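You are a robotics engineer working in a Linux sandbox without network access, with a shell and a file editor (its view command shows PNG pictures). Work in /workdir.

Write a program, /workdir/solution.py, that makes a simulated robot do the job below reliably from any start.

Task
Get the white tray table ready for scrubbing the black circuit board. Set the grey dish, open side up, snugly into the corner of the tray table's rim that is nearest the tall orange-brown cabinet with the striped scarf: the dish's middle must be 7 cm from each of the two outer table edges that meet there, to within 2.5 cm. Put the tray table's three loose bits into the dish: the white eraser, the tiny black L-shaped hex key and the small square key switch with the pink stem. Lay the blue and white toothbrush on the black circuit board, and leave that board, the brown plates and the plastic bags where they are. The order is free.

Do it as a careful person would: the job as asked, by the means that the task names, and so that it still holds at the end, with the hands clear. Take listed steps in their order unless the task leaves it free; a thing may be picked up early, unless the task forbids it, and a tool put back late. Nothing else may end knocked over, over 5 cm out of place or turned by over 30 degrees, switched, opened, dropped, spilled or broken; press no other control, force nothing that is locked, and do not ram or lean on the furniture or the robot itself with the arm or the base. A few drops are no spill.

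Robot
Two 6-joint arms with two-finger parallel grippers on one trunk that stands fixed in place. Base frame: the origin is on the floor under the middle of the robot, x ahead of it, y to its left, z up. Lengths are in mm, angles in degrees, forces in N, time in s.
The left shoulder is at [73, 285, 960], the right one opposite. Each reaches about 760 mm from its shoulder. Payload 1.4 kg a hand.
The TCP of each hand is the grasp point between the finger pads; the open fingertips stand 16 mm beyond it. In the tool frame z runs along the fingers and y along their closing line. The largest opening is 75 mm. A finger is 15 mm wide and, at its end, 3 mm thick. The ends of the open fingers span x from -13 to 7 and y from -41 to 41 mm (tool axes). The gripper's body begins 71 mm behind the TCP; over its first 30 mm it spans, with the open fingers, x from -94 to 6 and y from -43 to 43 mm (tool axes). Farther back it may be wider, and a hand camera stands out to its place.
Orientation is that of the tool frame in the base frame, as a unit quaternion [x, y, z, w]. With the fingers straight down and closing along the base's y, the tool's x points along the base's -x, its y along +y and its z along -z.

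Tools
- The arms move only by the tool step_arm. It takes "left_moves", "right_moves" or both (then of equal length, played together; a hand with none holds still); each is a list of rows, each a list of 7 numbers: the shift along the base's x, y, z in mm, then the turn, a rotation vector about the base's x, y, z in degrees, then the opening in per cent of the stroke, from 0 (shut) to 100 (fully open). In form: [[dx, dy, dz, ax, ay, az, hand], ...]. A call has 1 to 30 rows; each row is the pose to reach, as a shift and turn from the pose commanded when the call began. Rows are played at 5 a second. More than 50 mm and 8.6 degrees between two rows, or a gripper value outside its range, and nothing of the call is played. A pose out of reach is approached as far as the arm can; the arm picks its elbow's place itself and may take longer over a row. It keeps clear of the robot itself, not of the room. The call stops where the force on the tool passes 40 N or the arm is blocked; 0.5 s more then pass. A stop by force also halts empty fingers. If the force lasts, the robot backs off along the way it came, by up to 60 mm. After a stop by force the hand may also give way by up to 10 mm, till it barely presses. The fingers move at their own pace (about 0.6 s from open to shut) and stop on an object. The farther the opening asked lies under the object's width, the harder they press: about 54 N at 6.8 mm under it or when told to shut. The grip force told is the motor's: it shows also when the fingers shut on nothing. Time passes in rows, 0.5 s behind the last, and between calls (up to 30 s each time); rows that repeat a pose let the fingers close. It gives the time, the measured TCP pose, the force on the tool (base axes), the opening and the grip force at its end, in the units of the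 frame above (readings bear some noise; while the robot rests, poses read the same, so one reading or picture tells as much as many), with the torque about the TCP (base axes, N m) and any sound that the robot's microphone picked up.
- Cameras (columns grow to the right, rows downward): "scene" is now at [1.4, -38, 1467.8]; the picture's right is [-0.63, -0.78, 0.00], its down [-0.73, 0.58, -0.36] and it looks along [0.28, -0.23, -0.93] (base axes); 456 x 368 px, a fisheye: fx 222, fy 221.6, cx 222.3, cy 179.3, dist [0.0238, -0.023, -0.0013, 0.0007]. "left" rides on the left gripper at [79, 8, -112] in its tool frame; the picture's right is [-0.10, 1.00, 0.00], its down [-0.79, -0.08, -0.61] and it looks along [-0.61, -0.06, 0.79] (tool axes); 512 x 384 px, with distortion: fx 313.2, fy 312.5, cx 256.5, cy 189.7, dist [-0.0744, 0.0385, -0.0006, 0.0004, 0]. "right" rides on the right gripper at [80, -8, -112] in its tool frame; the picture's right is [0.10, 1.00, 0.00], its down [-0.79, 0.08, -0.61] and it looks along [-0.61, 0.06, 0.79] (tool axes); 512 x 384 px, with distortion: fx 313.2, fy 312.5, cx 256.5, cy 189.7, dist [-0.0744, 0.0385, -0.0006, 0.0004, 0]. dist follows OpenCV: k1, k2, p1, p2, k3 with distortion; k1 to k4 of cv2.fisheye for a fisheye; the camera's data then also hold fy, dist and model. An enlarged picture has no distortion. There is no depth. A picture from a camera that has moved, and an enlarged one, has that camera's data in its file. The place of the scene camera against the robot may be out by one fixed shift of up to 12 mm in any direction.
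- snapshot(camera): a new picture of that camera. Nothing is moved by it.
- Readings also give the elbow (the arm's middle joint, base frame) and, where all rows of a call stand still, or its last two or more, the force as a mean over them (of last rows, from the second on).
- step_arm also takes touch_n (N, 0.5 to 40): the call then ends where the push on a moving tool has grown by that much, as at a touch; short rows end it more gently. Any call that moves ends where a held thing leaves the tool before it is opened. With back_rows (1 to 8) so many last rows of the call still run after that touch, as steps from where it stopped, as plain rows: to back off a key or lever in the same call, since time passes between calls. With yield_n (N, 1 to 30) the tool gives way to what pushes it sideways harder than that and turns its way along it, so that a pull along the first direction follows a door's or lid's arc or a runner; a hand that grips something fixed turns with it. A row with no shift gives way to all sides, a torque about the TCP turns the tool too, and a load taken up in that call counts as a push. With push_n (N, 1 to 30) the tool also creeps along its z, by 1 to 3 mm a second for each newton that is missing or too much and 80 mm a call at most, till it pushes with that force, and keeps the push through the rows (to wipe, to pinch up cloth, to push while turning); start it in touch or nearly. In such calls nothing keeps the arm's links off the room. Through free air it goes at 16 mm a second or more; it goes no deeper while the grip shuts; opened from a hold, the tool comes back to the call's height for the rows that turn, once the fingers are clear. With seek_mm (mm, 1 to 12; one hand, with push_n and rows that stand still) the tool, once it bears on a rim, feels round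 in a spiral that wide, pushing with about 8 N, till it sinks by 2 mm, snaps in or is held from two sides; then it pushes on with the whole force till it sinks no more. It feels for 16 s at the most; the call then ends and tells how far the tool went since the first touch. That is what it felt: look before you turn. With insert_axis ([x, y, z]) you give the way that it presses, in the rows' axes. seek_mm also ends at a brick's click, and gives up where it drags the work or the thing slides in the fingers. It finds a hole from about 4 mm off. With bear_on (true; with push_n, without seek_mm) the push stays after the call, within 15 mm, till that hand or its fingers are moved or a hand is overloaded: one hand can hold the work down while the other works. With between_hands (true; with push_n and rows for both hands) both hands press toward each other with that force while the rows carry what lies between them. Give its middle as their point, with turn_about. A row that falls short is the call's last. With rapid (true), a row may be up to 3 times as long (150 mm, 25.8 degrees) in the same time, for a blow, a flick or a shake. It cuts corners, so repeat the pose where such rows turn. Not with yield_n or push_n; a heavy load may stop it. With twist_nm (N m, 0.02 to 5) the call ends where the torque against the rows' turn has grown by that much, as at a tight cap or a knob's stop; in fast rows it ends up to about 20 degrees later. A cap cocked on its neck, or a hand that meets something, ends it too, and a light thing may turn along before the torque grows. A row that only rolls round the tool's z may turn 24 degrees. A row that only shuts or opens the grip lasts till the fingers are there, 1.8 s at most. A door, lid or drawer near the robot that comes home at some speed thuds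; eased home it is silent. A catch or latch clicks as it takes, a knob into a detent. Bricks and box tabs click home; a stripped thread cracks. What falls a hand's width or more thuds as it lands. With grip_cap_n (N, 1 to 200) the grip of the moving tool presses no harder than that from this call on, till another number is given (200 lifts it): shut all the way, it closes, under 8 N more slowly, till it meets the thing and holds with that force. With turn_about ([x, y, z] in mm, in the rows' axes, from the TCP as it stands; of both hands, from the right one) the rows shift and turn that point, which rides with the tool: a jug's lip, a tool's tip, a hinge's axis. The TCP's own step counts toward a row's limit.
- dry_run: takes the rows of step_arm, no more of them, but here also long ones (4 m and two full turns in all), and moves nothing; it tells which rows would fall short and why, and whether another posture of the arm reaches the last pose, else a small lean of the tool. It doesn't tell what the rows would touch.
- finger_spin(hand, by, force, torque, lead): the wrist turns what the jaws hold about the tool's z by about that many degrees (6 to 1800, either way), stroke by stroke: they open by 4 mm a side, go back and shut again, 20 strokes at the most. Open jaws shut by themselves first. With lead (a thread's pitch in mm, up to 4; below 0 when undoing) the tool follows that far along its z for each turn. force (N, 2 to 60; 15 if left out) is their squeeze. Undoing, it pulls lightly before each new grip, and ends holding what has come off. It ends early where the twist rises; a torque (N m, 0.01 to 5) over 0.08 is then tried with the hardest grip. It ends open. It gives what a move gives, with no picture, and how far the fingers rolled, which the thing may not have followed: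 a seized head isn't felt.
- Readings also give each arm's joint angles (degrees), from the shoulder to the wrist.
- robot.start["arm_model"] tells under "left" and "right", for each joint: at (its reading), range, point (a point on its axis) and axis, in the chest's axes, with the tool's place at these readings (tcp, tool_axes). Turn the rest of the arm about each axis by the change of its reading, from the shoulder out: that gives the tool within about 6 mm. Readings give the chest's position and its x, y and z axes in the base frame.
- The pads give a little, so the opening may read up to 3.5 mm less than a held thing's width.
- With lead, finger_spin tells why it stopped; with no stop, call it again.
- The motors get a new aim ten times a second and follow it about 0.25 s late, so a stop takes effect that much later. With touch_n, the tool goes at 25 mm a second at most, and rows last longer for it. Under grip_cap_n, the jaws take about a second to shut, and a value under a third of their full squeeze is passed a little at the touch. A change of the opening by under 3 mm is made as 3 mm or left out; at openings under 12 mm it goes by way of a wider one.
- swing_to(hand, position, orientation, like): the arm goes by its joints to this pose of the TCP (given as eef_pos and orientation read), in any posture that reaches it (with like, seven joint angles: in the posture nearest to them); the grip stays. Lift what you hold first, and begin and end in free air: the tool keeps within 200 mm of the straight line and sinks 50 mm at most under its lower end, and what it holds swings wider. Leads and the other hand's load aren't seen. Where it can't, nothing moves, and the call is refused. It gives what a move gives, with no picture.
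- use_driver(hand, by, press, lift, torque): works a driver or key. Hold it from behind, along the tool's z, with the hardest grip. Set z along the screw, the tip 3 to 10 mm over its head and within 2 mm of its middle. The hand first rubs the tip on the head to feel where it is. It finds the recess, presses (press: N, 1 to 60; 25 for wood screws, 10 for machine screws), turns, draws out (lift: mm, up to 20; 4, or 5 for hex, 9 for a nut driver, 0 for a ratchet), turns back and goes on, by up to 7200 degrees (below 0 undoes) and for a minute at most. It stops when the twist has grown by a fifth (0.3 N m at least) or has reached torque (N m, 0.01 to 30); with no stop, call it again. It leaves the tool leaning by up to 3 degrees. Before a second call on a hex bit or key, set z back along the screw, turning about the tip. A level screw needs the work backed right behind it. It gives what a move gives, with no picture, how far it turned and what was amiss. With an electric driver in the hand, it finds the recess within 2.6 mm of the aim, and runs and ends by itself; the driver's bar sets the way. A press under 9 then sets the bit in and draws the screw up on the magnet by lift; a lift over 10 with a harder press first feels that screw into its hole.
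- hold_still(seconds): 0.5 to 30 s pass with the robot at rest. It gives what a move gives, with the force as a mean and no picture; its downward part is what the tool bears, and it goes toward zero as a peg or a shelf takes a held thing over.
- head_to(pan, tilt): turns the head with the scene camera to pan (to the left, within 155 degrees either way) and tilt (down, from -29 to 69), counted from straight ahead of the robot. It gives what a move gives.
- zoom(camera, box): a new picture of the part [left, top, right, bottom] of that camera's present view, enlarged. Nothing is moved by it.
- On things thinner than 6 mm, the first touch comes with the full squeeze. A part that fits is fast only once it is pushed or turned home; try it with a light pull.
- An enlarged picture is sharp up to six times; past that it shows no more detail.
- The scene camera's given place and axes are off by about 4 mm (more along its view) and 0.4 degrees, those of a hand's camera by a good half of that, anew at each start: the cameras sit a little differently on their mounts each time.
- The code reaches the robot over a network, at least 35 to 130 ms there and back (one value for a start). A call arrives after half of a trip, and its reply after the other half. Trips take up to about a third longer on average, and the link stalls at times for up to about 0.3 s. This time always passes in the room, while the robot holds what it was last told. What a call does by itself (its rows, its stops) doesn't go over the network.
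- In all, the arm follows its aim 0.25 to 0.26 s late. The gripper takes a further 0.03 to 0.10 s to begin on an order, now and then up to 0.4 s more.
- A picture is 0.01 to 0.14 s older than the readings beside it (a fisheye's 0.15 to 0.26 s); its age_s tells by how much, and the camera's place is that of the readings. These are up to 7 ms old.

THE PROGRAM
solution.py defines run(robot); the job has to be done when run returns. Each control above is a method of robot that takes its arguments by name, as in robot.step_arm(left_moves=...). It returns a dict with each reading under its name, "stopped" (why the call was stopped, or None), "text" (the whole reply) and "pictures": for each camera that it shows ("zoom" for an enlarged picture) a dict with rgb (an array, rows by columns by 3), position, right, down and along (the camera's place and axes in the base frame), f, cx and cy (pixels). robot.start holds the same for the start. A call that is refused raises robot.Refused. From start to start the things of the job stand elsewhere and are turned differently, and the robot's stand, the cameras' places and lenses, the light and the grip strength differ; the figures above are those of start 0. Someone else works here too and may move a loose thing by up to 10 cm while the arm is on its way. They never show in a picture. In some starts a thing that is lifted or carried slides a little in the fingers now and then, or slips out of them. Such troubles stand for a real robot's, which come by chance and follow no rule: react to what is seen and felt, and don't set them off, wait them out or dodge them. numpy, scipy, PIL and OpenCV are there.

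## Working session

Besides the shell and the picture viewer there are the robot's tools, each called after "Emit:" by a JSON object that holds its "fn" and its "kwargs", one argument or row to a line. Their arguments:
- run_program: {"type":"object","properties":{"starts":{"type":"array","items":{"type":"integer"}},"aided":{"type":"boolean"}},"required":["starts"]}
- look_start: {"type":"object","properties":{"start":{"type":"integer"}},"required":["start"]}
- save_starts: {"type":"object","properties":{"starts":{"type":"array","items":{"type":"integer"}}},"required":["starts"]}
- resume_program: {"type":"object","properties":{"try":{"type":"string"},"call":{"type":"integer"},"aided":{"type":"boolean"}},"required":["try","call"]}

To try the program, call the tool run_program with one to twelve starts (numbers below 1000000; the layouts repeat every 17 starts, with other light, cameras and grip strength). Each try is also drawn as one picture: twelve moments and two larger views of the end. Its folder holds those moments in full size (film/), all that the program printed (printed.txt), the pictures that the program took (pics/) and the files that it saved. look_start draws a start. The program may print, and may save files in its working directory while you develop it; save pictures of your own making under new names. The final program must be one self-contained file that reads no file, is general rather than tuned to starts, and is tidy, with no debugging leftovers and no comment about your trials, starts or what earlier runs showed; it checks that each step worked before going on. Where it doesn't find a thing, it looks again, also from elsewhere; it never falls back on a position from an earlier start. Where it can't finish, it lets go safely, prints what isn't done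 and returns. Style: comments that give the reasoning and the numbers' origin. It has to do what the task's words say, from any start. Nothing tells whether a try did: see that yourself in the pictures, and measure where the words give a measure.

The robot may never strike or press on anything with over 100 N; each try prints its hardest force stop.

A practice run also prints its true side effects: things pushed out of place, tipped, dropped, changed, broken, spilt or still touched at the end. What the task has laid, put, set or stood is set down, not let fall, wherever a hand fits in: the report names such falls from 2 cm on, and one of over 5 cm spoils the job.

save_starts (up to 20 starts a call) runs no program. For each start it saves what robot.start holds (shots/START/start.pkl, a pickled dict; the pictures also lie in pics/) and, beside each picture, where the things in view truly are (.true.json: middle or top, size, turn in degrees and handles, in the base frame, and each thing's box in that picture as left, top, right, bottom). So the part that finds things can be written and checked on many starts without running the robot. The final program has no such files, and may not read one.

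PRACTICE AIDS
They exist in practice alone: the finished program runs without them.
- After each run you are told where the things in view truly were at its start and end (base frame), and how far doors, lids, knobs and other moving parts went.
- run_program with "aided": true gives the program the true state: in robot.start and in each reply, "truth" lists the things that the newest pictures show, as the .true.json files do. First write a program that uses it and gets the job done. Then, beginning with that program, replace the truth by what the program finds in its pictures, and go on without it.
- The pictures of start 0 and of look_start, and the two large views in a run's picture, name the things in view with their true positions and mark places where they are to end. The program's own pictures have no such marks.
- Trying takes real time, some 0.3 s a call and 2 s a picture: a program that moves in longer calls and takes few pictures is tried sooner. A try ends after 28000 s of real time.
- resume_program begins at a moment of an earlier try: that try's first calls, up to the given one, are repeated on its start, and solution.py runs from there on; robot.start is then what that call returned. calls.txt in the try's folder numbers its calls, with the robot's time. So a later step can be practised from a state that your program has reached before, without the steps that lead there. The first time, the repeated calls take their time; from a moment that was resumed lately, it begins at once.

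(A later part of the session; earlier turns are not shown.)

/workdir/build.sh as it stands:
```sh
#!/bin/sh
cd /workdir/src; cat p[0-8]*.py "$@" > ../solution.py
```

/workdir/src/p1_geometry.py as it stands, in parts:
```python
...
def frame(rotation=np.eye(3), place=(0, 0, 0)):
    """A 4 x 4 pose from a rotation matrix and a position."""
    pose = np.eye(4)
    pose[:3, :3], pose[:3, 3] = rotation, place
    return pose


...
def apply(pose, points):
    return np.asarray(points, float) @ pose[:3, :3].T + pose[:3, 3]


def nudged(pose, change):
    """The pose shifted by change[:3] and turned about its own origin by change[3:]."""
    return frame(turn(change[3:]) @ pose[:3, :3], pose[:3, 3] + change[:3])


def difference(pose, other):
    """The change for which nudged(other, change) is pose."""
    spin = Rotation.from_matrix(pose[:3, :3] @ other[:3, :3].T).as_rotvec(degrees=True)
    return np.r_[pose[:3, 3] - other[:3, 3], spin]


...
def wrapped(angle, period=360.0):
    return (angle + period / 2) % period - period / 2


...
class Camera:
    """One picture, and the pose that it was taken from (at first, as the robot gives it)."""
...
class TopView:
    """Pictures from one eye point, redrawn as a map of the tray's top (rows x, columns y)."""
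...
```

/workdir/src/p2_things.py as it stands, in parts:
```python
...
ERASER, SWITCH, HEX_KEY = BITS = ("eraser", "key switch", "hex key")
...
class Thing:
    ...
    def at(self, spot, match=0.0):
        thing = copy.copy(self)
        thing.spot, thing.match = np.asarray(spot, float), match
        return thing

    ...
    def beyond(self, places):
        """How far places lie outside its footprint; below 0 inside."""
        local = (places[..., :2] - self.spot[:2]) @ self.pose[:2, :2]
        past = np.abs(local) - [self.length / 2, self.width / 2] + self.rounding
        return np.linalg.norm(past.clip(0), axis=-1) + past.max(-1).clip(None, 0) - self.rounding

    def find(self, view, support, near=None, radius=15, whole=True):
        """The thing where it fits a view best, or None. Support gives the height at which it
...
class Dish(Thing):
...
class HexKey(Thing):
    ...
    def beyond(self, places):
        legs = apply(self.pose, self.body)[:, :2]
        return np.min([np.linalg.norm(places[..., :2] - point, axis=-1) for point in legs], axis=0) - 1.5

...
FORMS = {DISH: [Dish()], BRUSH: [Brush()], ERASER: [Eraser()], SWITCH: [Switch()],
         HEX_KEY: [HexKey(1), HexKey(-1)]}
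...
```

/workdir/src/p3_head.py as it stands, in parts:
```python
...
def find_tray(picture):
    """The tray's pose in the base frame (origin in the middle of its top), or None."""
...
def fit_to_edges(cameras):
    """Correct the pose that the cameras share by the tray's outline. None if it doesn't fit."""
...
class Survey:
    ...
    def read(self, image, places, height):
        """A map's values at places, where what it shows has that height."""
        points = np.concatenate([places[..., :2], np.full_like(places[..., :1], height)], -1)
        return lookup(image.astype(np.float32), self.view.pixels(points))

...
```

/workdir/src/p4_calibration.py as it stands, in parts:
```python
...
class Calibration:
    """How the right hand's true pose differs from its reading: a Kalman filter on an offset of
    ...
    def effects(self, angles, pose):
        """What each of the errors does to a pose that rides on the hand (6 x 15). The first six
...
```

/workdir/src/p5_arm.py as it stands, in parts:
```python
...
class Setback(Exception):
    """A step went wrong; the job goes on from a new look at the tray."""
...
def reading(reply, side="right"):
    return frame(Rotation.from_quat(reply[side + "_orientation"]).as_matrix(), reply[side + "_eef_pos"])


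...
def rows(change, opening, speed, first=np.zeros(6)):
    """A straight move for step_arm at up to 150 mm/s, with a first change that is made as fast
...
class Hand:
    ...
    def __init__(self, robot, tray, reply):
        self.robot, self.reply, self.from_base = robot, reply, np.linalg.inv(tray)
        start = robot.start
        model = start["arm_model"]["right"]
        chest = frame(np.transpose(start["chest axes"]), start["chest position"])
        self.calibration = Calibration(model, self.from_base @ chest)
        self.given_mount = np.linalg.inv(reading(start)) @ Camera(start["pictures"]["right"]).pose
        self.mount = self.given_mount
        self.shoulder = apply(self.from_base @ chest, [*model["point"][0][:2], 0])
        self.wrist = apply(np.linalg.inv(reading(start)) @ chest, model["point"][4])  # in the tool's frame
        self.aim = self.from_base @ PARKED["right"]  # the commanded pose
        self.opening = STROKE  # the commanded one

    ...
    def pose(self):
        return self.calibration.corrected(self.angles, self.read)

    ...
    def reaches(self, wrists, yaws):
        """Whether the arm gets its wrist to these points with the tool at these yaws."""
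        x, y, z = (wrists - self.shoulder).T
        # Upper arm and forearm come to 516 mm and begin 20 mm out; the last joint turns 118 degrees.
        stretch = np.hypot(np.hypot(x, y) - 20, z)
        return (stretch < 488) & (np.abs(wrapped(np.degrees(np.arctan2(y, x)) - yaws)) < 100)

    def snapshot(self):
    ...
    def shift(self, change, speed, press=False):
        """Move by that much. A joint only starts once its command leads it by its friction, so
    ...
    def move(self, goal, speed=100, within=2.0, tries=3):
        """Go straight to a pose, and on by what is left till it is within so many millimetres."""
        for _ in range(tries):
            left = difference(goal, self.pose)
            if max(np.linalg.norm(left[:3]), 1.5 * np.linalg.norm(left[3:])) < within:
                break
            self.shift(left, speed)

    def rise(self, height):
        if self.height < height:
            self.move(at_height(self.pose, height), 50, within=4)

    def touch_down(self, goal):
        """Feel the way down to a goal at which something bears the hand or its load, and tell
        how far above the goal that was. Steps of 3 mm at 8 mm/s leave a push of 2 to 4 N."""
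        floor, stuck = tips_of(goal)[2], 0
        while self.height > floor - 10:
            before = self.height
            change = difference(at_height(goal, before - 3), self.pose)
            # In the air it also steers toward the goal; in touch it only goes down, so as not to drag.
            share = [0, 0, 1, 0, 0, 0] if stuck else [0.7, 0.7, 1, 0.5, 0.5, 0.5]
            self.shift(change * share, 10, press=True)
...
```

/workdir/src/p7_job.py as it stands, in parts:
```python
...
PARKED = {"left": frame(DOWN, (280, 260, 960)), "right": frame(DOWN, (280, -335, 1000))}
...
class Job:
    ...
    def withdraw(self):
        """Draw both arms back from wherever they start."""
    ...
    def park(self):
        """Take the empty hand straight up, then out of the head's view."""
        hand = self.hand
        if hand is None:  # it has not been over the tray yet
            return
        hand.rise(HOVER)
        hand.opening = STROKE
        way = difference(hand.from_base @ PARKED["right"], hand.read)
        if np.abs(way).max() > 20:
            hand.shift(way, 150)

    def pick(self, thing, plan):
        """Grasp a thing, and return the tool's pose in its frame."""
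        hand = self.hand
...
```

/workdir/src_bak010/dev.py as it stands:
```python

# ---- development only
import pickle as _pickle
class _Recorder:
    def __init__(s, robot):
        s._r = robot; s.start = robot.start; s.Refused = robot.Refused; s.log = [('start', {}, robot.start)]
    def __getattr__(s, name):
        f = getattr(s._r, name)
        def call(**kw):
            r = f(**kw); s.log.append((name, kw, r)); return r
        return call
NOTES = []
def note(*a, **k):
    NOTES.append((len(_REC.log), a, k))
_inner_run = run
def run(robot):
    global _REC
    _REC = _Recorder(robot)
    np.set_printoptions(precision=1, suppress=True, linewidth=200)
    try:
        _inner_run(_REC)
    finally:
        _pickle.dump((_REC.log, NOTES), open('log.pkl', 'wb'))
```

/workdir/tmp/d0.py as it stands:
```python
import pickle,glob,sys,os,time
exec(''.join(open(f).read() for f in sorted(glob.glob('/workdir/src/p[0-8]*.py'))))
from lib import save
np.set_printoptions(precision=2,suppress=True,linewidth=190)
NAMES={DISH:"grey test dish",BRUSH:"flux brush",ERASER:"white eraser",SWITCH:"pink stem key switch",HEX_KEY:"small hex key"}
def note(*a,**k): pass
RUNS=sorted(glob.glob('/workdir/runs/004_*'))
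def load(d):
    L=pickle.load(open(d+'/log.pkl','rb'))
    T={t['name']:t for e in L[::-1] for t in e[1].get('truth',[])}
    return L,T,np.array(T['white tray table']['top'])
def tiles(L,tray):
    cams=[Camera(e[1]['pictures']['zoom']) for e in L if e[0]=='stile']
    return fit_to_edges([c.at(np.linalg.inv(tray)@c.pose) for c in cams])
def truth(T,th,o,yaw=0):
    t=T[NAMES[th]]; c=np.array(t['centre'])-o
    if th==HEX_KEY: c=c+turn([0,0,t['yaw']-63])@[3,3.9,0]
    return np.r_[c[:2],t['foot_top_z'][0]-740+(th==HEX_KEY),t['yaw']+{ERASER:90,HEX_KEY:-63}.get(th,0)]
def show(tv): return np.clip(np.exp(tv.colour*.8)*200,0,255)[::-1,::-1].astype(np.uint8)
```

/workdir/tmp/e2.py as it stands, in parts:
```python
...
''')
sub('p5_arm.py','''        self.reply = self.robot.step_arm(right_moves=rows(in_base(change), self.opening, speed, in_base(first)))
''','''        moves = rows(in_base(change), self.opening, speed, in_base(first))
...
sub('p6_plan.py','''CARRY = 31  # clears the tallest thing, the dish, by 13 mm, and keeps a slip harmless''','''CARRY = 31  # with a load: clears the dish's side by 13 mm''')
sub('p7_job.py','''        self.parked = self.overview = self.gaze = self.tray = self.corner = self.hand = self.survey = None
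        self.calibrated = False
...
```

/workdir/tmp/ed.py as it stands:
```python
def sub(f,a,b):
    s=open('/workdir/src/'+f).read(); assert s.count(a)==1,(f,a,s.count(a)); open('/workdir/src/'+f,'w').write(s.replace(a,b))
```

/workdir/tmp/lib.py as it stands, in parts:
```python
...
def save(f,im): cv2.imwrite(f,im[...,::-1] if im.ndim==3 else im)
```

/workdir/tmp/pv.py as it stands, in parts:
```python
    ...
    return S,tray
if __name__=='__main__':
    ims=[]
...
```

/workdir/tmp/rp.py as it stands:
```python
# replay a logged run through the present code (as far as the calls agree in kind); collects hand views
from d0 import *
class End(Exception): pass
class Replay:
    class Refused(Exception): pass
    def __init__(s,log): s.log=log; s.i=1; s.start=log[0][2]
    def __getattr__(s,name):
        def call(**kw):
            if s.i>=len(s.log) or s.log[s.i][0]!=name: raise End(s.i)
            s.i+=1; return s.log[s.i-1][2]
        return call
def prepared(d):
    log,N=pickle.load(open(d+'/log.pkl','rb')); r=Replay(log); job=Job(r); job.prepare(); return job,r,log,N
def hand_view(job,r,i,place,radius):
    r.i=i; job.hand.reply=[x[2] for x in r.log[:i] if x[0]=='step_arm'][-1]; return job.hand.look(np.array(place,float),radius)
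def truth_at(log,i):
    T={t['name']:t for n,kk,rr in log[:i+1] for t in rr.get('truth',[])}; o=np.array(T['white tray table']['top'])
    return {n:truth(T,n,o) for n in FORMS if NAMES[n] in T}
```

Emit:
{"fn": "run_program", "kwargs": {
  "starts": [514]
}}

```text
start 514: the program ran to its end; ended at 44 s after 22 calls; force stops 0; side effects: none; picture: runs/015_start514/film.png
truly, at the start (base frame, mm): grey test dish middle [515.0, -301.0, 749.0], turned -3.0 degrees; white tray table top [600.0, -200.0, 740.0], turned 180.0 degrees; white eraser middle [452.0, -220.0, 746.0], turned 82.0 degrees; test dish top [515.0, -301.0, 744.0], turned -3.0 degrees; pink stem key switch middle [621.0, -298.0, 747.0], turned -136.0 degrees; flux brush middle [490.0, -170.0, 748.0], turned 180.0 degrees; black circuit board middle [518.0, -87.0, 747.0], turned 180.0 degrees; kitchen scale middle [380.0, 180.0, 749.0], turned 180.0 degrees; brown stepped plate middle [516.0, -86.0, 744.0], turned 180.0 degrees; brown stepped plate middle [516.0, -86.0, 741.0], turned 180.0 degrees; striped scarf middle [171.0, -506.0, 776.0]; flat pin box middle [418.0, -456.0, 703.0], turned 160.0 degrees; small white carton middle [522.0, -456.0, 711.0], turned -178.0 degrees; black probe middle [576.0, 193.0, 745.0], turned -90.0 degrees; audio jack middle [657.0, -43.0, 743.0], turned 173.0 degrees; narrow red and cream diode strip middle [655.0, -84.0, 742.0], turned 93.0 degrees
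truly, at the end (base frame, mm): grey test dish middle [515.0, -301.0, 749.0], turned -3.0 degrees; white tray table top [600.0, -200.0, 740.0], turned 180.0 degrees; white eraser middle [452.0, -220.0, 746.0], turned 82.0 degrees; test dish top [515.0, -301.0, 744.0], turned -3.0 degrees; small hex key middle [588.0, -210.0, 742.0], turned 58.0 degrees; pink stem key switch middle [621.0, -298.0, 747.0], turned -136.0 degrees; flux brush middle [490.0, -170.0, 748.0], turned 180.0 degrees; black circuit board middle [518.0, -87.0, 747.0], turned 180.0 degrees; kitchen scale middle [380.0, 180.0, 749.0], turned 180.0 degrees; sponge middle [325.0, 400.0, 756.0]; brown stepped plate middle [516.0, -86.0, 744.0], turned 180.0 degrees; brown stepped plate middle [516.0, -86.0, 741.0], turned 180.0 degrees; flat pin box middle [418.0, -456.0, 703.0], turned 160.0 degrees; small white carton middle [522.0, -456.0, 711.0], turned -178.0 degrees; narrow red and cream diode strip middle [655.0, -84.0, 742.0], turned 93.0 degrees; wide pink and cream diode strip middle [699.0, -219.0, 742.0], turned 146.0 degrees
[150, 100, -100, 0, 0, 0] err [ 3.   2.2 -3.8 -0.2 -0.3 -0.3] [8.6, 33.8, 0.0, 78.0, 68.4, 89.7, 8.2] None []
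over 2
[102, 0, 0, 0, 0, 0] err [25.5 -1.9  4.6 -0.2 -1.1 -0. ] [7.7, 61.3, 0.0, 31.4, 88.3, 89.7, 7.6] None []
[0, 0, 0, 0, 0, 0] err [23.  -1.8  5.8 -0.2 -0.6 -0. ] [7.6, 61.6, 0.0, 31.1, 87.9, 89.7, 7.6] None []
[-102, 0, 0, 0, 0, 0] err [29.4  2.6  8.7 -0.1 -1.8 -0.3] [9.1, 29.9, 0.0, 87.4, 64.5, 89.7, 8.8] None []
[0, 0, 0, 0, 0, 0] err [26.1  2.1  6.8 -0.2 -1.1 -0.3] [9.1, 29.9, 0.0, 86.8, 64.4, 89.7, 8.8] None []
over 6
[106, 0, 0, 0, 0, 0] err [27.7 -0.3  8.8 -0.1 -1.4  0.2] [7.4, 63.1, 0.0, 29.1, 89.3, 89.7, 7.7] None []
[0, 0, 0, 0, 0, 0] err [24.9 -0.6 10.  -0.2 -0.8  0.2] [7.4, 63.1, 0.0, 29.1, 88.5, 89.7, 7.7] None []
[-106, 0, 0, 0, 0, 0] err [29.8  1.4  9.9  0.1 -1.8 -0.2] [9.3, 30.0, 0.0, 87.5, 64.3, 89.8, 9.1] None []
[0, 0, 0, 0, 0, 0] err [25.9  1.1  7.9  0.  -1.  -0.2] [9.3, 30.0, 0.0, 86.8, 64.2, 89.8, 9.1] None []
over 15
[115, 0, 0, 0, 0, 0] err [37.6 -1.3  2.5  0.  -1.1  0. ] [7.6, 62.4, 0.0, 28.9, 89.8, 89.8, 7.7] None []
[0, 0, 0, 0, 0, 0] err [34.9 -1.7  9.8  0.  -1.1  0. ] [7.6, 63.5, 0.0, 28.3, 89.2, 89.8, 7.7] None []
[-115, 0, 0, 0, 0, 0] err [39.6  2.6 10.8  0.  -1.4 -0.2] [9.4, 27.5, 0.0, 91.4, 62.5, 89.8, 9.2] None []
[0, 0, 0, 0, 0, 0] err [37.9  2.3  8.8 -0.1 -0.9 -0.2] [9.4, 27.3, 0.0, 91.2, 62.4, 89.8, 9.2] None []
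over 40
[140, 0, 0, 0, 0, 0] err [59.1 -1.6  7.7 -0.1 -0.6  0.2] [7.6, 62.7, 0.0, 29.3, 88.5, 89.8, 7.8] None []
[0, 0, 0, 0, 0, 0] err [56.6 -1.5 12.1 -0.1 -0.3  0.2] [7.6, 63.5, 0.0, 28.8, 88.0, 89.8, 7.7] None []
[-140, 0, 0, 0, 0, 0] err [64.1  4.1 10.5  0.  -1.1 -0.1] [9.8, 22.0, 0.0, 99.2, 59.9, 89.8, 9.7] None []
[0, 0, 0, 0, 0, 0] err [60.6  3.   8.5 -0.2 -0.3 -0.1] [9.8, 22.0, 0.0, 98.6, 59.8, 89.8, 9.7] None []
yaw
[0, 0, 0, 0, 0, 150] err [55.8 -1.7  4.1 -0.1 -1.2 13.9] [18.6, 9.8, 0.0, 113.2, 58.0, 89.3, -117.5] None []
[0, 0, 0, 0, 0, 0] err [55.8 -1.7  4.  -0.2 -1.3 13.9] [18.6, 9.8, 0.0, 113.3, 58.0, 89.3, -117.5] None []
[0, 0, 0, 0, 0, -150] err [56.2 -1.6  5.  -0.1  0.5 13.3] [9.0, 21.5, 0.0, 98.3, 59.7, 90.0, 22.3] None []
[0, 0, 0, 0, 0, 0] err [56.3 -1.6  5.  -0.1  0.5 13.3] [9.0, 21.5, 0.0, 98.3, 59.7, 90.0, 22.3] None []
```

```bash
cd /workdir; cat > src/x4.py <<'E'

def run(robot):
    job = Job(robot); job.withdraw()
    np.set_printoptions(precision=1, suppress=True, linewidth=200)
    cmd = PARKED["right"].copy(); r = None
    import re
    def say(w):
        print(w, 'err', difference(cmd, reading(r)), r['right_joint angles'], r['stopped'], r['time_s'],
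              [l for l in r['text'].split('\n') if not re.match(r'(left|right)[_ ]|time_s|chest|head pan', l)])
    def go(ch, speed=100):
        nonlocal cmd, r
        r = robot.step_arm(right_moves=rows(np.array(ch, float), 75, speed))
        cmd = nudged(cmd, np.array(ch, float)); say(ch)
    def wiggle():
        for k in (1, -1, 1, -1): go([40 * k, 20 * k, -40 * k, 0, 0, 0])
    def swing():
        nonlocal cmd, r
        P = PARKED["right"]
        r = robot.swing_to(hand="right", position=P[:3, 3].tolist(), orientation=Rotation.from_matrix(P[:3, :3]).as_quat().tolist(), like=r["right_joint angles"])
        cmd = P.copy(); say('swing')
    wiggle(); swing(); wiggle()
    go([250, 100, -100, 0, 0, 0]); cmd = reading(r); go(difference(PARKED["right"], cmd)); wiggle(); swing(); wiggle()
    go([200, 100, -200, 0, -30, 0]); go([200, 0, 0, 0, 0, 0]);  go([0, 0, 0, 0, 0, 0]); cmd = reading(r); go(difference(PARKED["right"], cmd)); wiggle(); swing(); wiggle()
E
./build.sh x4.py; python - <<'E'
import pickle,glob,numpy as np
np.set_printoptions(precision=0,suppress=True,linewidth=200)
for f in sorted(glob.glob('runs/0*/log.pkl')):
    L=pickle.load(open(f,'rb'))
    if not isinstance(L,tuple): continue
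    try: A=np.array([e[2]['right_joint angles'] for e in L[0] if e[0]=='step_arm'])[:,[0,1,3,4,5,6]]
    except Exception as e: continue
    print(f[5:-8],len(A),A.min(0),A.max(0))
E
```

```text
005_start3 52 [ -8.  -1.  71.  26.  88. -53.] [ 25.  48. 122.  80.  94.  66.]
005_start8 30 [ -7.  -2.  75.  -8.  90. -54.] [ 25.  53. 147.  80. 108.  65.]
006_start3 108 [ -8.  -1.  70.  12.  89. -54.] [ 31.  57. 118.  81.  97.  67.]
006_start4 136 [ -8.  -1.  43.  21.  65. -60.] [ 22.  70. 106.  81.  96.  60.]
006_start8 136 [ -8.  -2.  68.   9.  79. -84.] [ 34.  56. 126.  82. 107.  95.]
007_start17 135 [ -8.  -2.  62.  16.  88. -54.] [ 31.  60. 129.  81. 100.  66.]
007_start18 140 [ -8.  -1.  57.  22.  74. -72.] [ 32.  61. 119.  81.  99.  66.]
007_start21 130 [ -8.  -1.  54.   9.  59. -62.] [ 24.  65. 114.  81.  98.  59.]
007_start23 130 [ -8.  -1.  62.  27.  89. -85.] [ 32.  60. 119.  81.  98.  67.]
007_start28 141 [ -8.  -1.  47.  18.  80. -54.] [ 30.  66. 125.  81.  95.  65.]
007_start29 135 [ -8.  -1.  49.  14.  71. -58.] [ 30.  67. 118.  81.  97.  65.]
007_start30 143 [ -8.  -1.  55.  22.  74. -81.] [ 30.  62. 122.  81.  97.  81.]
007_start32 135 [ -8.  -1.  48.  11.  76. -84.] [ 29.  61. 121.  81. 100.  65.]
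008_start34 28 [ -8.  -1.  45.  -2.  86. -54.] [ 29.  72. 110.  86. 103.  66.]
008_start40 85 [-12.  -1.  66. -21.  67. -61.] [ 34.  63. 135.  81. 125. 116.]
008_start47 20 [ -8.  -1.  40.   1.  89. -53.] [ 30.  73. 107.  88. 107.  68.]
009_start34 259 [-13.  -2.  58. -88.  75. -62.] [ 29.  57. 175.  80. 104.  94.]
009_start47 252 [-10.  -1.  17. -85.  75. -76.] [ 31.  81. 175.  81. 104.  88.]
010_start36 313 [ -8.  -1.  51.  -3.  76. -76.] [ 42.  61. 132.  81. 108.  86.]
010_start39 148 [ -8.  -1.  51.  11.  84. -55.] [ 30.  67. 128.  81. 129.  91.]
010_start41 235 [ -9.  -1.  49.   3.  66. -72.] [ 30.  64. 123.  81. 130.  75.]
010_start43 320 [ -8.  -2.  58.   3.  88. -92.] [ 39.  60. 118.  82.  97.  95.]
011_start41 212 [ -8.  -1.  54.  19.  88. -83.] [ 34.  61. 118.  81.  97.  64.]
011_start43 280 [ -8.  -1.  52.  -8.  72. -73.] [ 40.  62. 128.  81.  97.  68.]
011_start44 130 [ -8.  -2.  46.   8.  89. -76.] [ 30.  67. 134.  80. 103.  66.]
011_start48 162 [ -8.  -1.  53.  21.  68. -68.] [ 28.  65. 116.  81.  97.  95.]
012_start51 195 [ -8.  -2.  61.  19.  73. -69.] [ 39.  57. 124.  81. 100.  68.]
012_start53 137 [ -8.  -1.  47.  11.  90. -56.] [ 29.  65. 123.  81. 103.  64.]
012_start55 208 [ -8.  -1.  45.  22.  66. -80.] [ 38.  70. 102.  81.  95.  59.]
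012_start57 144 [ -8.  -1.  64.  21.  84. -64.] [ 32.  58. 106.  81.  98.  88.]
012_start59 252 [ -8.  -1.  60.  14.  82. -76.] [ 42.  59. 130.  81. 102.  95.]
012_start62 231 [ -8.  -2.  53.  18.  80. -76.] [ 34.  64. 120.  81.  95.  67.]
014_start514 224 [ -8.  -1.  14.  22.  65. -80.] [ 31.  82. 107.  85.  95.  58.]
```

Emit:
{"fn": "run_program", "kwargs": {
  "starts": [514]
}}

```text
start 514: the program ran to its end; ended at 58 s after 34 calls; force stops 0; side effects: none; picture: runs/016_start514/film.png
truly, at the start (base frame, mm): grey test dish middle [515.0, -301.0, 749.0], turned -3.0 degrees; white tray table top [600.0, -200.0, 740.0], turned 180.0 degrees; white eraser middle [452.0, -220.0, 746.0], turned 82.0 degrees; test dish top [515.0, -301.0, 744.0], turned -3.0 degrees; pink stem key switch middle [621.0, -298.0, 747.0], turned -136.0 degrees; flux brush middle [490.0, -170.0, 748.0], turned 180.0 degrees; black circuit board middle [518.0, -87.0, 747.0], turned 180.0 degrees; kitchen scale middle [380.0, 180.0, 749.0], turned 180.0 degrees; brown stepped plate middle [516.0, -86.0, 744.0], turned 180.0 degrees; brown stepped plate middle [516.0, -86.0, 741.0], turned 180.0 degrees; striped scarf middle [171.0, -506.0, 776.0]; flat pin box middle [418.0, -456.0, 703.0], turned 160.0 degrees; small white carton middle [522.0, -456.0, 711.0], turned -178.0 degrees; black probe middle [576.0, 193.0, 745.0], turned -90.0 degrees; audio jack middle [657.0, -43.0, 743.0], turned 173.0 degrees; narrow red and cream diode strip middle [655.0, -84.0, 742.0], turned 93.0 degrees
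truly, at the end (base frame, mm): grey test dish middle [515.0, -301.0, 749.0], turned -3.0 degrees; white tray table top [600.0, -200.0, 740.0], turned 180.0 degrees; white eraser middle [452.0, -220.0, 746.0], turned 82.0 degrees; test dish top [515.0, -301.0, 744.0], turned -3.0 degrees; pink stem key switch middle [621.0, -298.0, 747.0], turned -136.0 degrees; flux brush middle [490.0, -170.0, 748.0], turned 180.0 degrees; black circuit board middle [518.0, -87.0, 747.0], turned 180.0 degrees; kitchen scale middle [380.0, 180.0, 749.0], turned 180.0 degrees; sponge middle [325.0, 400.0, 756.0]; striped scarf middle [171.0, -506.0, 776.0]; flat pin box middle [418.0, -456.0, 703.0], turned 160.0 degrees; black probe middle [576.0, 193.0, 745.0], turned -90.0 degrees; small white carton middle [522.0, -456.0, 711.0], turned -178.0 degrees; black shawl middle [215.0, -538.0, 671.0]; short masking tape middle [456.0, 553.0, 745.0]; red probe middle [621.0, 193.0, 745.0], turned -91.0 degrees
  0.9 -5.6  0.2  1.8  0.2] [-2.9, 6.3, 0.0, 100.9, 70.9, 90.2, -2.7] None 23.2 []
[-40, -20, 40, 0, 0, 0] err [-2.9  0.   2.4  0.3  0.7  0.5] [-7.4, -1.3, 0.0, 101.7, 78.8, 90.2, -7.0] None 24.6 []
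[40, 20, -40, 0, 0, 0] err [-3.1  1.4 -5.4  0.3  1.9  0.1] [-3.0, 6.0, 0.0, 101.2, 70.8, 90.2, -2.8] None 25.9 []
[-40, -20, 40, 0, 0, 0] err [-3.1 -2.   2.   0.5  1.1  0.3] [-7.0, -1.6, 0.0, 101.9, 78.6, 90.2, -6.6] None 27.3 []
swing err [ 0.8 -1.4  1.   0.1  0.1  0. ] [-7.2, -1.4, 0.0, 101.7, 79.7, 90.1, -7.2] None 28.1 []
[40, 20, -40, 0, 0, 0] err [ 0.7  1.1 -3.2  0.1  0.5 -0.3] [-2.9, 6.6, 0.0, 101.3, 71.6, 90.0, -3.2] None 29.5 []
[-40, -20, 40, 0, 0, 0] err [-1.1 -0.9  2.7  0.1 -0.7  0. ] [-7.2, -0.4, 0.0, 101.2, 79.9, 90.1, -7.2] None 30.9 []
[40, 20, -40, 0, 0, 0] err [ 0.5  1.5 -4.4  0.1  0.6 -0.3] [-3.0, 6.5, 0.0, 101.2, 71.8, 90.0, -3.4] None 32.2 []
[-40, -20, 40, 0, 0, 0] err [ 0.7 -2.3  2.7  0.1 -0.6  0. ] [-7.0, -0.9, 0.0, 101.7, 79.8, 90.1, -7.0] None 33.6 []
[200, 100, -200, 0, -30, 0] err [ 2.7  1.  -1.  -0.1 -0.8 -0.3] [9.7, 29.0, 0.0, 113.7, 8.4, 94.6, 8.2] None 37.4 []
[200, 0, 0, 0, 0, 0] err [13.  -1.9  1.4  0.2 -0.5  0.1] [6.8, 80.4, 0.0, 17.6, 52.7, 93.6, 6.0] None 40.0 []
[0, 0, 0, 0, 0, 0] err [19.4 -1.1 18.7  0.4 -2.6  0.1] [6.8, 82.3, 0.0, 17.0, 53.5, 93.6, 6.0] None 41.0 []
[-380.6 -101.1  218.7    0.5   27.4    0. ] err [-12.1  -0.2 -18.4  -0.5   2.6   0.1] [-7.6, -0.5, 0.0, 96.0, 82.0, 89.3, -7.5] None 46.4 []
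[40, 20, -40, 0, 0, 0] err [ -9.9   0.  -23.4  -0.6   3.1  -0.1] [-3.2, 6.3, 0.0, 96.7, 73.9, 89.2, -3.3] None 47.7 []
[-40, -20, 40, 0, 0, 0] err [ -9.   -0.4 -14.8  -0.5   1.9   0.2] [-7.7, -0.6, 0.0, 97.0, 81.7, 89.3, -7.4] None 49.1 []
[40, 20, -40, 0, 0, 0] err [-10.    0.6 -23.5  -0.6   3.3  -0. ] [-3.3, 6.3, 0.0, 96.7, 73.8, 89.2, -3.3] None 50.5 []
[-40, -20, 40, 0, 0, 0] err [ -7.9  -1.  -14.6  -0.5   2.1   0.3] [-7.6, -0.9, 0.0, 97.3, 81.7, 89.3, -7.3] None 51.9 []
swing err [-0.5 -0.9 -1.  -0.6 -0.   0.1] [-7.7, -1.0, 0.0, 100.8, 80.2, 89.5, -7.6] None 52.7 []
[40, 20, -40, 0, 0, 0] err [ 0.2  0.7 -3.3 -0.5  0.6 -0.2] [-3.2, 6.6, 0.0, 101.4, 71.5, 89.5, -3.4] None 54.1 []
[-40, -20, 40, 0, 0, 0] err [ 1.1 -2.   4.7 -0.5 -0.5  0.1] [-7.4, -1.0, 0.0, 102.2, 79.4, 89.6, -7.3] None 55.5 []
[40, 20, -40, 0, 0, 0] err [ 1.3 -1.  -2.1 -0.5  0.3 -0.2] [-2.9, 6.6, 0.0, 101.7, 71.4, 89.5, -3.1] None 56.8 []
[-40, -20, 40, 0, 0, 0] err [ 0.9 -2.9  3.  -0.5 -0.6  0.1] [-7.2, -0.9, 0.0, 101.7, 79.8, 89.6, -7.0] None 58.2 []
```

```bash
cd /workdir/tmp; cat > r2.py <<'E'
from rp import *
np.set_printoptions(precision=2,suppress=True,linewidth=220)
A=[]
for d in sorted(glob.glob('../runs/01[0-2]_*')):
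    log,N=pickle.load(open(d+'/log.pkl','rb'))
    st=log[0][2]; cal=Calibration(st['arm_model']['right'],frame(np.transpose(st['chest axes']),st['chest position']))
    cmd=reading(st)
    for i,(n,kw,r) in enumerate(log):
        if n=='step_arm':
            m=np.array(kw['right_moves']); cmd=nudged(cmd,m[-1,:6])
            if r['stopped']: print(d,i,r['stopped']); cmd=reading(r)
            e=difference(cmd,reading(r)); J=cal.effects(np.array(r['right_joint angles']),reading(r))[:,:6]
            A.append(np.r_[np.linalg.solve(J,e),np.linalg.norm(e[:3]),np.linalg.norm(e[3:]),np.linalg.norm(m[-1,:3]),r['right_eef_pos'][2],e[2]])
A=np.array(A); air=A[:,9]>782
print(len(A),air.sum())
for q in (0,.1,1,10,50,90,99,99.9,100): print(q,np.percentile(A[air],q,axis=0))
print()
for q in (0,.1,1,10,50,90,99,99.9,100): print(q,np.percentile(A[~air],q,axis=0))
E
python r2.py
```

```text
2967 1587
0 [ -0.89  -1.86  -2.56  -1.61  -0.9   -1.04   0.     0.     0.   782.1  -11.47]
0.1 [ -0.82  -1.65  -2.15  -1.27  -0.79  -0.94   0.2    0.     0.   782.1   -9.37]
1 [ -0.59  -1.37  -1.6   -0.93  -0.6   -0.73   0.7    0.11   0.   782.4   -7.86]
10 [ -0.29  -0.98  -0.83  -0.47  -0.35  -0.44   2.42   0.38   0.1  785.5   -4.69]
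50 [ -0.02  -0.19  -0.15  -0.    -0.     0.     4.5    0.76  63.3  806.     0.95]
90 [  0.25   0.88   0.57   0.51   0.32   0.47   8.61   1.11 291.64 895.2    7.35]
99 [   0.48    1.46    1.15    0.99    0.55    0.73   12.12    1.41  389.34 1003.93   11.11]
99.9 [   0.63    1.82    1.53    1.26    0.66    0.91   12.9     1.66  407.22 1005.28   11.92]
100 [   0.71    1.87    1.58    1.59    0.68    1.03   13.19    1.7   426.72 1005.7    12.09]

0 [ -0.51  -1.5   -1.32  -5.96  -0.95  -0.83   0.     0.     0.   752.   -33.78]
0.1 [ -0.49  -1.43  -1.1   -5.32  -0.75  -0.77   0.34   0.     0.   752.   -30.64]
1 [ -0.43  -1.28  -0.81  -2.6   -0.59  -0.59   0.58   0.11   0.   754.26 -17.02]
10 [ -0.21  -0.81  -0.33  -1.13  -0.31  -0.33   3.7    0.31   0.   757.9  -11.08]
50 [  0.     0.67   0.25  -0.36  -0.01   0.03   6.85   0.73   4.45 766.5   -5.5 ]
90 [  0.18   1.27   0.76   0.15   0.3    0.33  12.02   1.14  26.53 778.2    5.41]
99 [  0.42   2.31   1.28   0.61   0.58   0.55  19.01   1.72  54.01 781.8    9.57]
99.9 [  0.47   3.86   1.66   1.25   0.78   0.69  31.46   3.62  60.95 782.    12.  ]
100 [  0.48   4.23   1.81   1.9    0.78   0.89  33.85   4.63  61.88 782.    13.53]
```

```bash
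cd /workdir/tmp; cat ed.py; python - <<'E'
from ed import sub
sub('p5_arm.py','''        self.shoulder = apply(self.from_base @ chest, [*model["point"][0][:2], 0])
''','''        self.shoulder = self.from_base @ chest @ frame(place=(*model["point"][0][:2], 0))
''')
sub('p5_arm.py','''        x, y, z = (wrists - self.shoulder).T
        # Upper arm and forearm come to 516 mm and begin 20 mm out; the last joint turns 118 degrees.
        stretch = np.hypot(np.hypot(x, y) - 20, z)
        return (stretch < 488) & (np.abs(wrapped(np.degrees(np.arctan2(y, x)) - yaws)) < 100)
''','''        whole_arm = self.calibration.effects(self.angles, self.shoulder)[:3, 6:12]
        x, y, z = (wrists - self.shoulder[:3, 3] - whole_arm @ self.calibration.errors[6:12]).T
        # Upper arm and forearm begin 20 mm out and come to 516 mm. With the elbow bent by under
        # 40 degrees the arm sways. The wrist bends by 88 degrees and turns by 118, and its
        # readings may be off by 10.
        out = np.hypot(x, y) - 20
        half_bend = np.degrees(np.arccos(np.minimum(np.hypot(out, z) / 516, 1)))
        slope = half_bend - np.degrees(np.arctan2(z, out))  # of the forearm, downward
        twist = wrapped(np.degrees(np.arctan2(y, x)) - yaws)
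        return (half_bend > 20) & (slope > 10) & (np.abs(twist) < 100)
''')
sub('p5_arm.py','''            self.shift(left, speed)

    def rise''','''            self.shift(left, speed)
            # In free air the tool trails its command by 13 mm at most. Where it falls short, the
            # robot takes the command back without a word.
            if np.linalg.norm(difference(self.aim, self.read)[:3]) > 20:
                self.aim = self.read
                raise Setback("the arm falls short")

    def anchor(self, pose):
        """Command a nearby pose outright (base frame). Moves are given as changes of the command,
        which is only roughly known after a stop; this makes it known again."""
        self.reply = self.robot.swing_to(hand="right", position=pose[:3, 3].tolist(), like=list(self.angles),
                                         orientation=Rotation.from_matrix(pose[:3, :3]).as_quat().tolist())
        self.aim = self.from_base @ pose

    def rise''')
sub('p7_job.py','''            hand.shift(way, 150)

''','''            hand.shift(way, 150)
            hand.anchor(PARKED["right"])

''')
E
grep -n "shoulder" ../src/p*.py; python - <<'E'
from rp import *
import pickle
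log,N=pickle.load(open('../runs/014_start514/log.pkl','rb'))
idx=[i for i,e in enumerate(log) if e[0]=='snapshot' and i>265][:9]
ims=[log[i][2]['pictures']['right']['rgb'][:288] for i in idx]
save('a.png',np.vstack([np.hstack(ims[i:i+3]) for i in (0,3,6)]))
print(idx)
E
```

```text
def sub(f,a,b):
    s=open('/workdir/src/'+f).read(); assert s.count(a)==1,(f,a,s.count(a)); open('/workdir/src/'+f,'w').write(s.replace(a,b))
../src/p5_arm.py:8:# By how many degrees each joint trails its command while it turns, shoulder first: the
../src/p5_arm.py:65:        self.shoulder = self.from_base @ chest @ frame(place=(*model["point"][0][:2], 0))
../src/p5_arm.py:93:        whole_arm = self.calibration.effects(self.angles, self.shoulder)[:3, 6:12]
../src/p5_arm.py:94:        x, y, z = (wrists - self.shoulder[:3, 3] - whole_arm @ self.calibration.errors[6:12]).T
../src/p7_job.py:5:# Each hand drawn back in front of its shoulder, where it hides nothing of the tray from the head.
[270, 272, 274, 276, 278, 280, 282, 284, 286]
```

View /workdir/tmp/a.png

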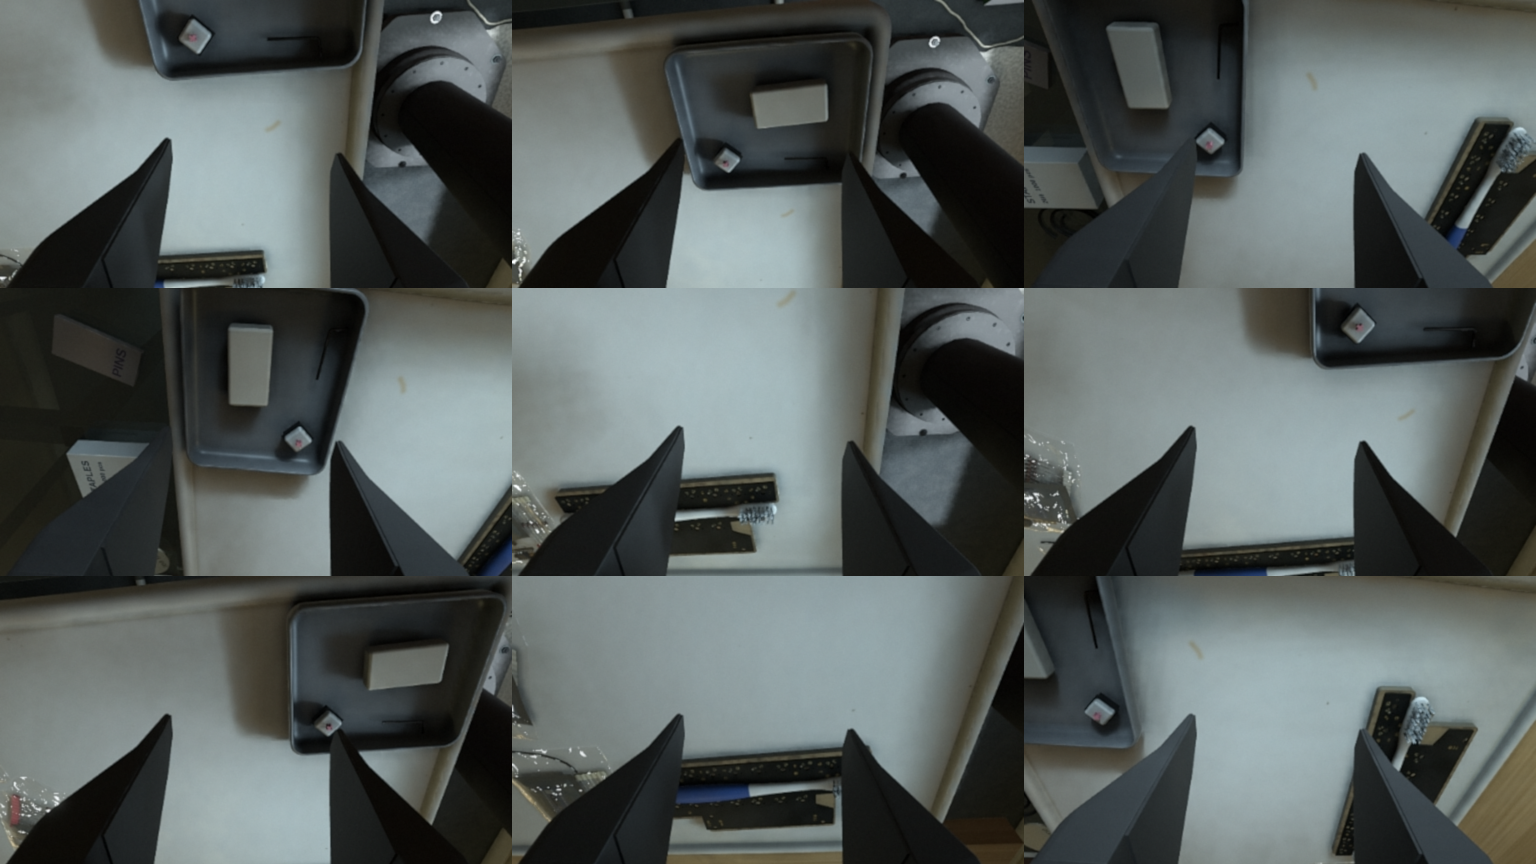

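```bash
cd /workdir/tmp; python - <<'E'
from rp import *
job,r,log,N=prepared('../runs/014_start514')
print(job.hand.reaches(np.array([[-60,-10,288.],[-40,-10,288],[-20,-10,288]]),0))
ims=[]
for i in (270,272,274,276,280,282,197,235):
    c=(-205,-99) if i>260 else (-112,-96)
    v=hand_view(job,r,i,[*c,0],40)
    best=[]
    for f in FORMS[HEX_KEY]:
        f=copy.copy(f); f.enough=-1
        t=f.find(v,lambda p:np.full(len(p),4.),np.array([*c,4,0]),15,whole=False)
        best.append((t.spot,round(t.match,2)))
    print(i,best, v.read('light',6,np.array([[*c,4.]])))
    ims.append(cv2.resize(np.clip(np.exp(v.colour*.5)*260,0,255)[::-1,::-1].astype(np.uint8),None,fx=2.4,fy=2.4))
save('a.png',np.vstack([np.hstack(ims[:4]),np.hstack(ims[4:])]))
E
```

```text
[ True False False]
270 [(array([-204.2 ,  -95.69,    4.  ,   -3.7 ]), 0.45), (array([-204.56,  -93.82,    4.  ,    2.5 ]), 0.37)] [-1.02]
272 [(array([-206.53,  -95.75,    4.  ,   -2.5 ]), 0.55), (array([-197.08,  -87.05,    4.  ,   89.4 ]), 0.28)] [-1.1]
274 [(array([-206.56,  -95.69,    4.  ,   -1.4 ]), 0.6), (array([-205.94,  -95.92,    4.  ,    6.2 ]), 0.43)] [-1.05]
276 [(array([-208.38,  -97.63,    4.  ,  353.7 ]), 0.44), (array([-207.49, -109.19,    4.  ,   -3.1 ]), 0.36)] [-1.13]
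280 [(array([-203.76,  -96.64,    4.  ,  360.6 ]), 0.35), (array([-203.76,  -94.64,    4.  ,    0.6 ]), 0.41)] [-1.03]
282 [(array([-205.4 ,  -96.99,    4.  ,    0.  ]), 0.43), (array([-205.52,  -94.63,    4.  ,    0.6 ]), 0.29)] [-0.78]
197 [(array([-112.15,  -95.8 ,    4.  ,    7.5 ]), 0.85), (array([-112.17,  -94.17,    4.  ,    8.8 ]), 0.63)] [-1.4]
235 [(array([-112.17,  -96.16,    4.  ,    7.5 ]), 0.84), (array([-112.29,  -94.44,    4.  ,    9.4 ]), 0.61)] [-1.41]
```

View /workdir/tmp/a.png

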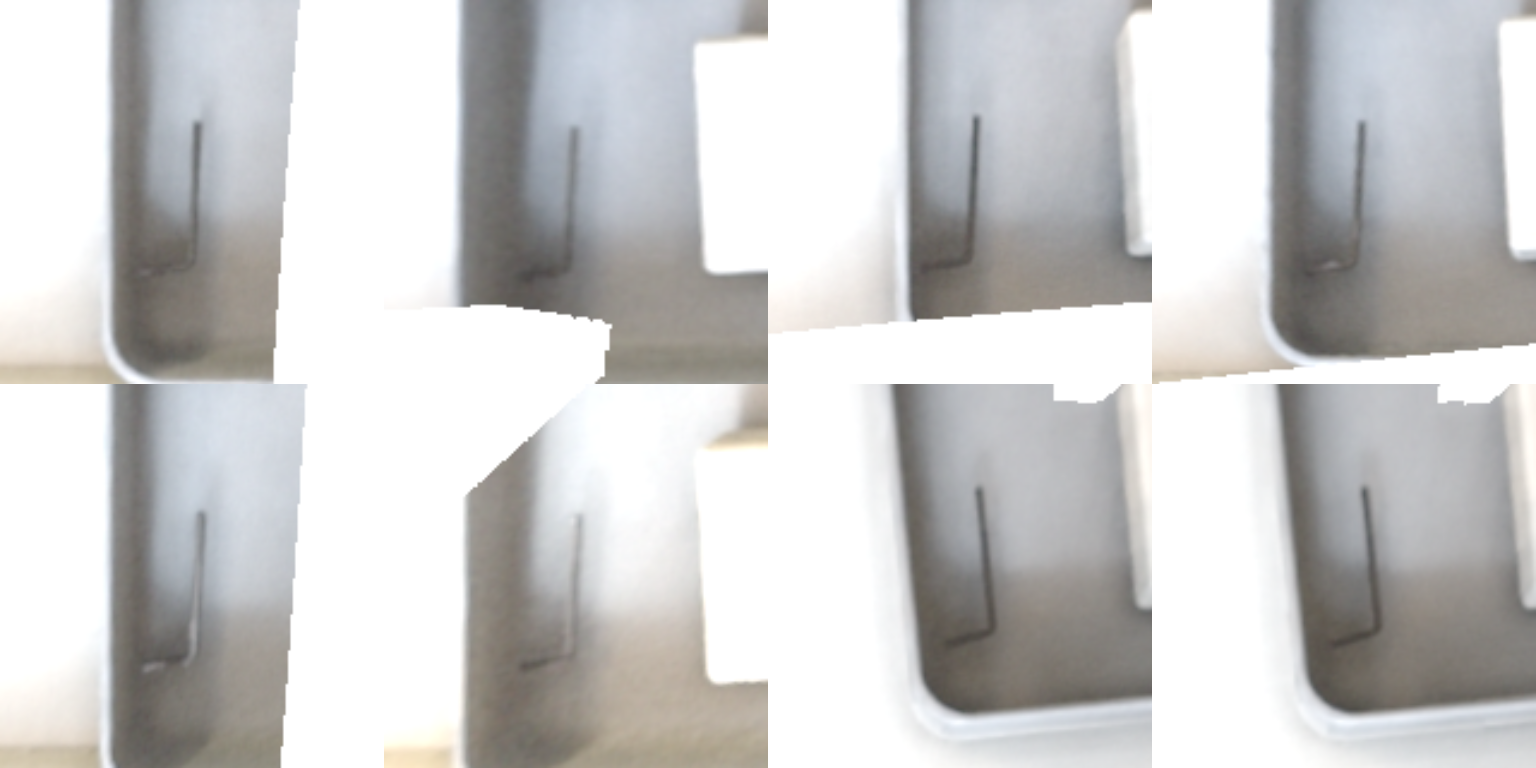

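```bash
cd /workdir/tmp; cat > r3.py <<'E'
from rp import *
from multiprocessing import Pool
cv2.setNumThreads(1)
def one(d):
    log,N=pickle.load(open(d+'/log.pkl','rb'))
    tray=find_tray([e[2] for e in log if e[0]=='snapshot' and 'scene' in e[2]['pictures']][0]['pictures']['scene'])
    out=[]; rng=np.random.default_rng(0)
    for i,a,k in [n for n in N if n[1][0]=='survey'][1:5]:
        S={s.split()[0]:np.array(s[s.index('[')+1:s.index(']')].split(),float) for s in a[1:]}
        if 'Dish' not in S or 'HexKey' not in S: continue
        dish=Dish().at(S['Dish'])
        if dish.beyond(S['HexKey'])<10: continue
        cams=[Camera(e[2]['pictures']['zoom']) for e in log[i-4:i]]
        cams=fit_to_edges([c.at(np.linalg.inv(tray)@c.pose) for c in cams])
        v=TopView(cams,dish.spot[:2]-110,dish.spot[:2]+110,.6)
        for j in range(6):
            c=apply(dish.pose,[rng.uniform(-40,40),rng.uniform(-30,30),4]); b=-1
            for f in FORMS[HEX_KEY]:
                f=copy.copy(f); f.enough=-1
                t=f.find(v,lambda p:np.full(len(p),4.),c,15)
                if t: b=max(b,t.match)
            out.append(b)
    return out
if __name__=='__main__':
    R=np.concatenate(Pool(os.cpu_count()).map(one,sorted(glob.glob('../runs/01[0-2]_*'))+['../runs/014_start514']))
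    print(len(R),np.percentile(R,[50,75,90,95,99,100]))
E
nproc; time python r3.py
```

```text
2
150 [0.24 0.32 0.4  0.5  0.57 0.59]
real	0m25.444s
user	0m40.839s
sys	0m2.925s
```

```bash
cd /workdir; ./build.sh dev.py; python -c "import ast;ast.parse(open('solution.py').read())"; awk 'length>110' src/p*.py
```

```text
(no output)
```

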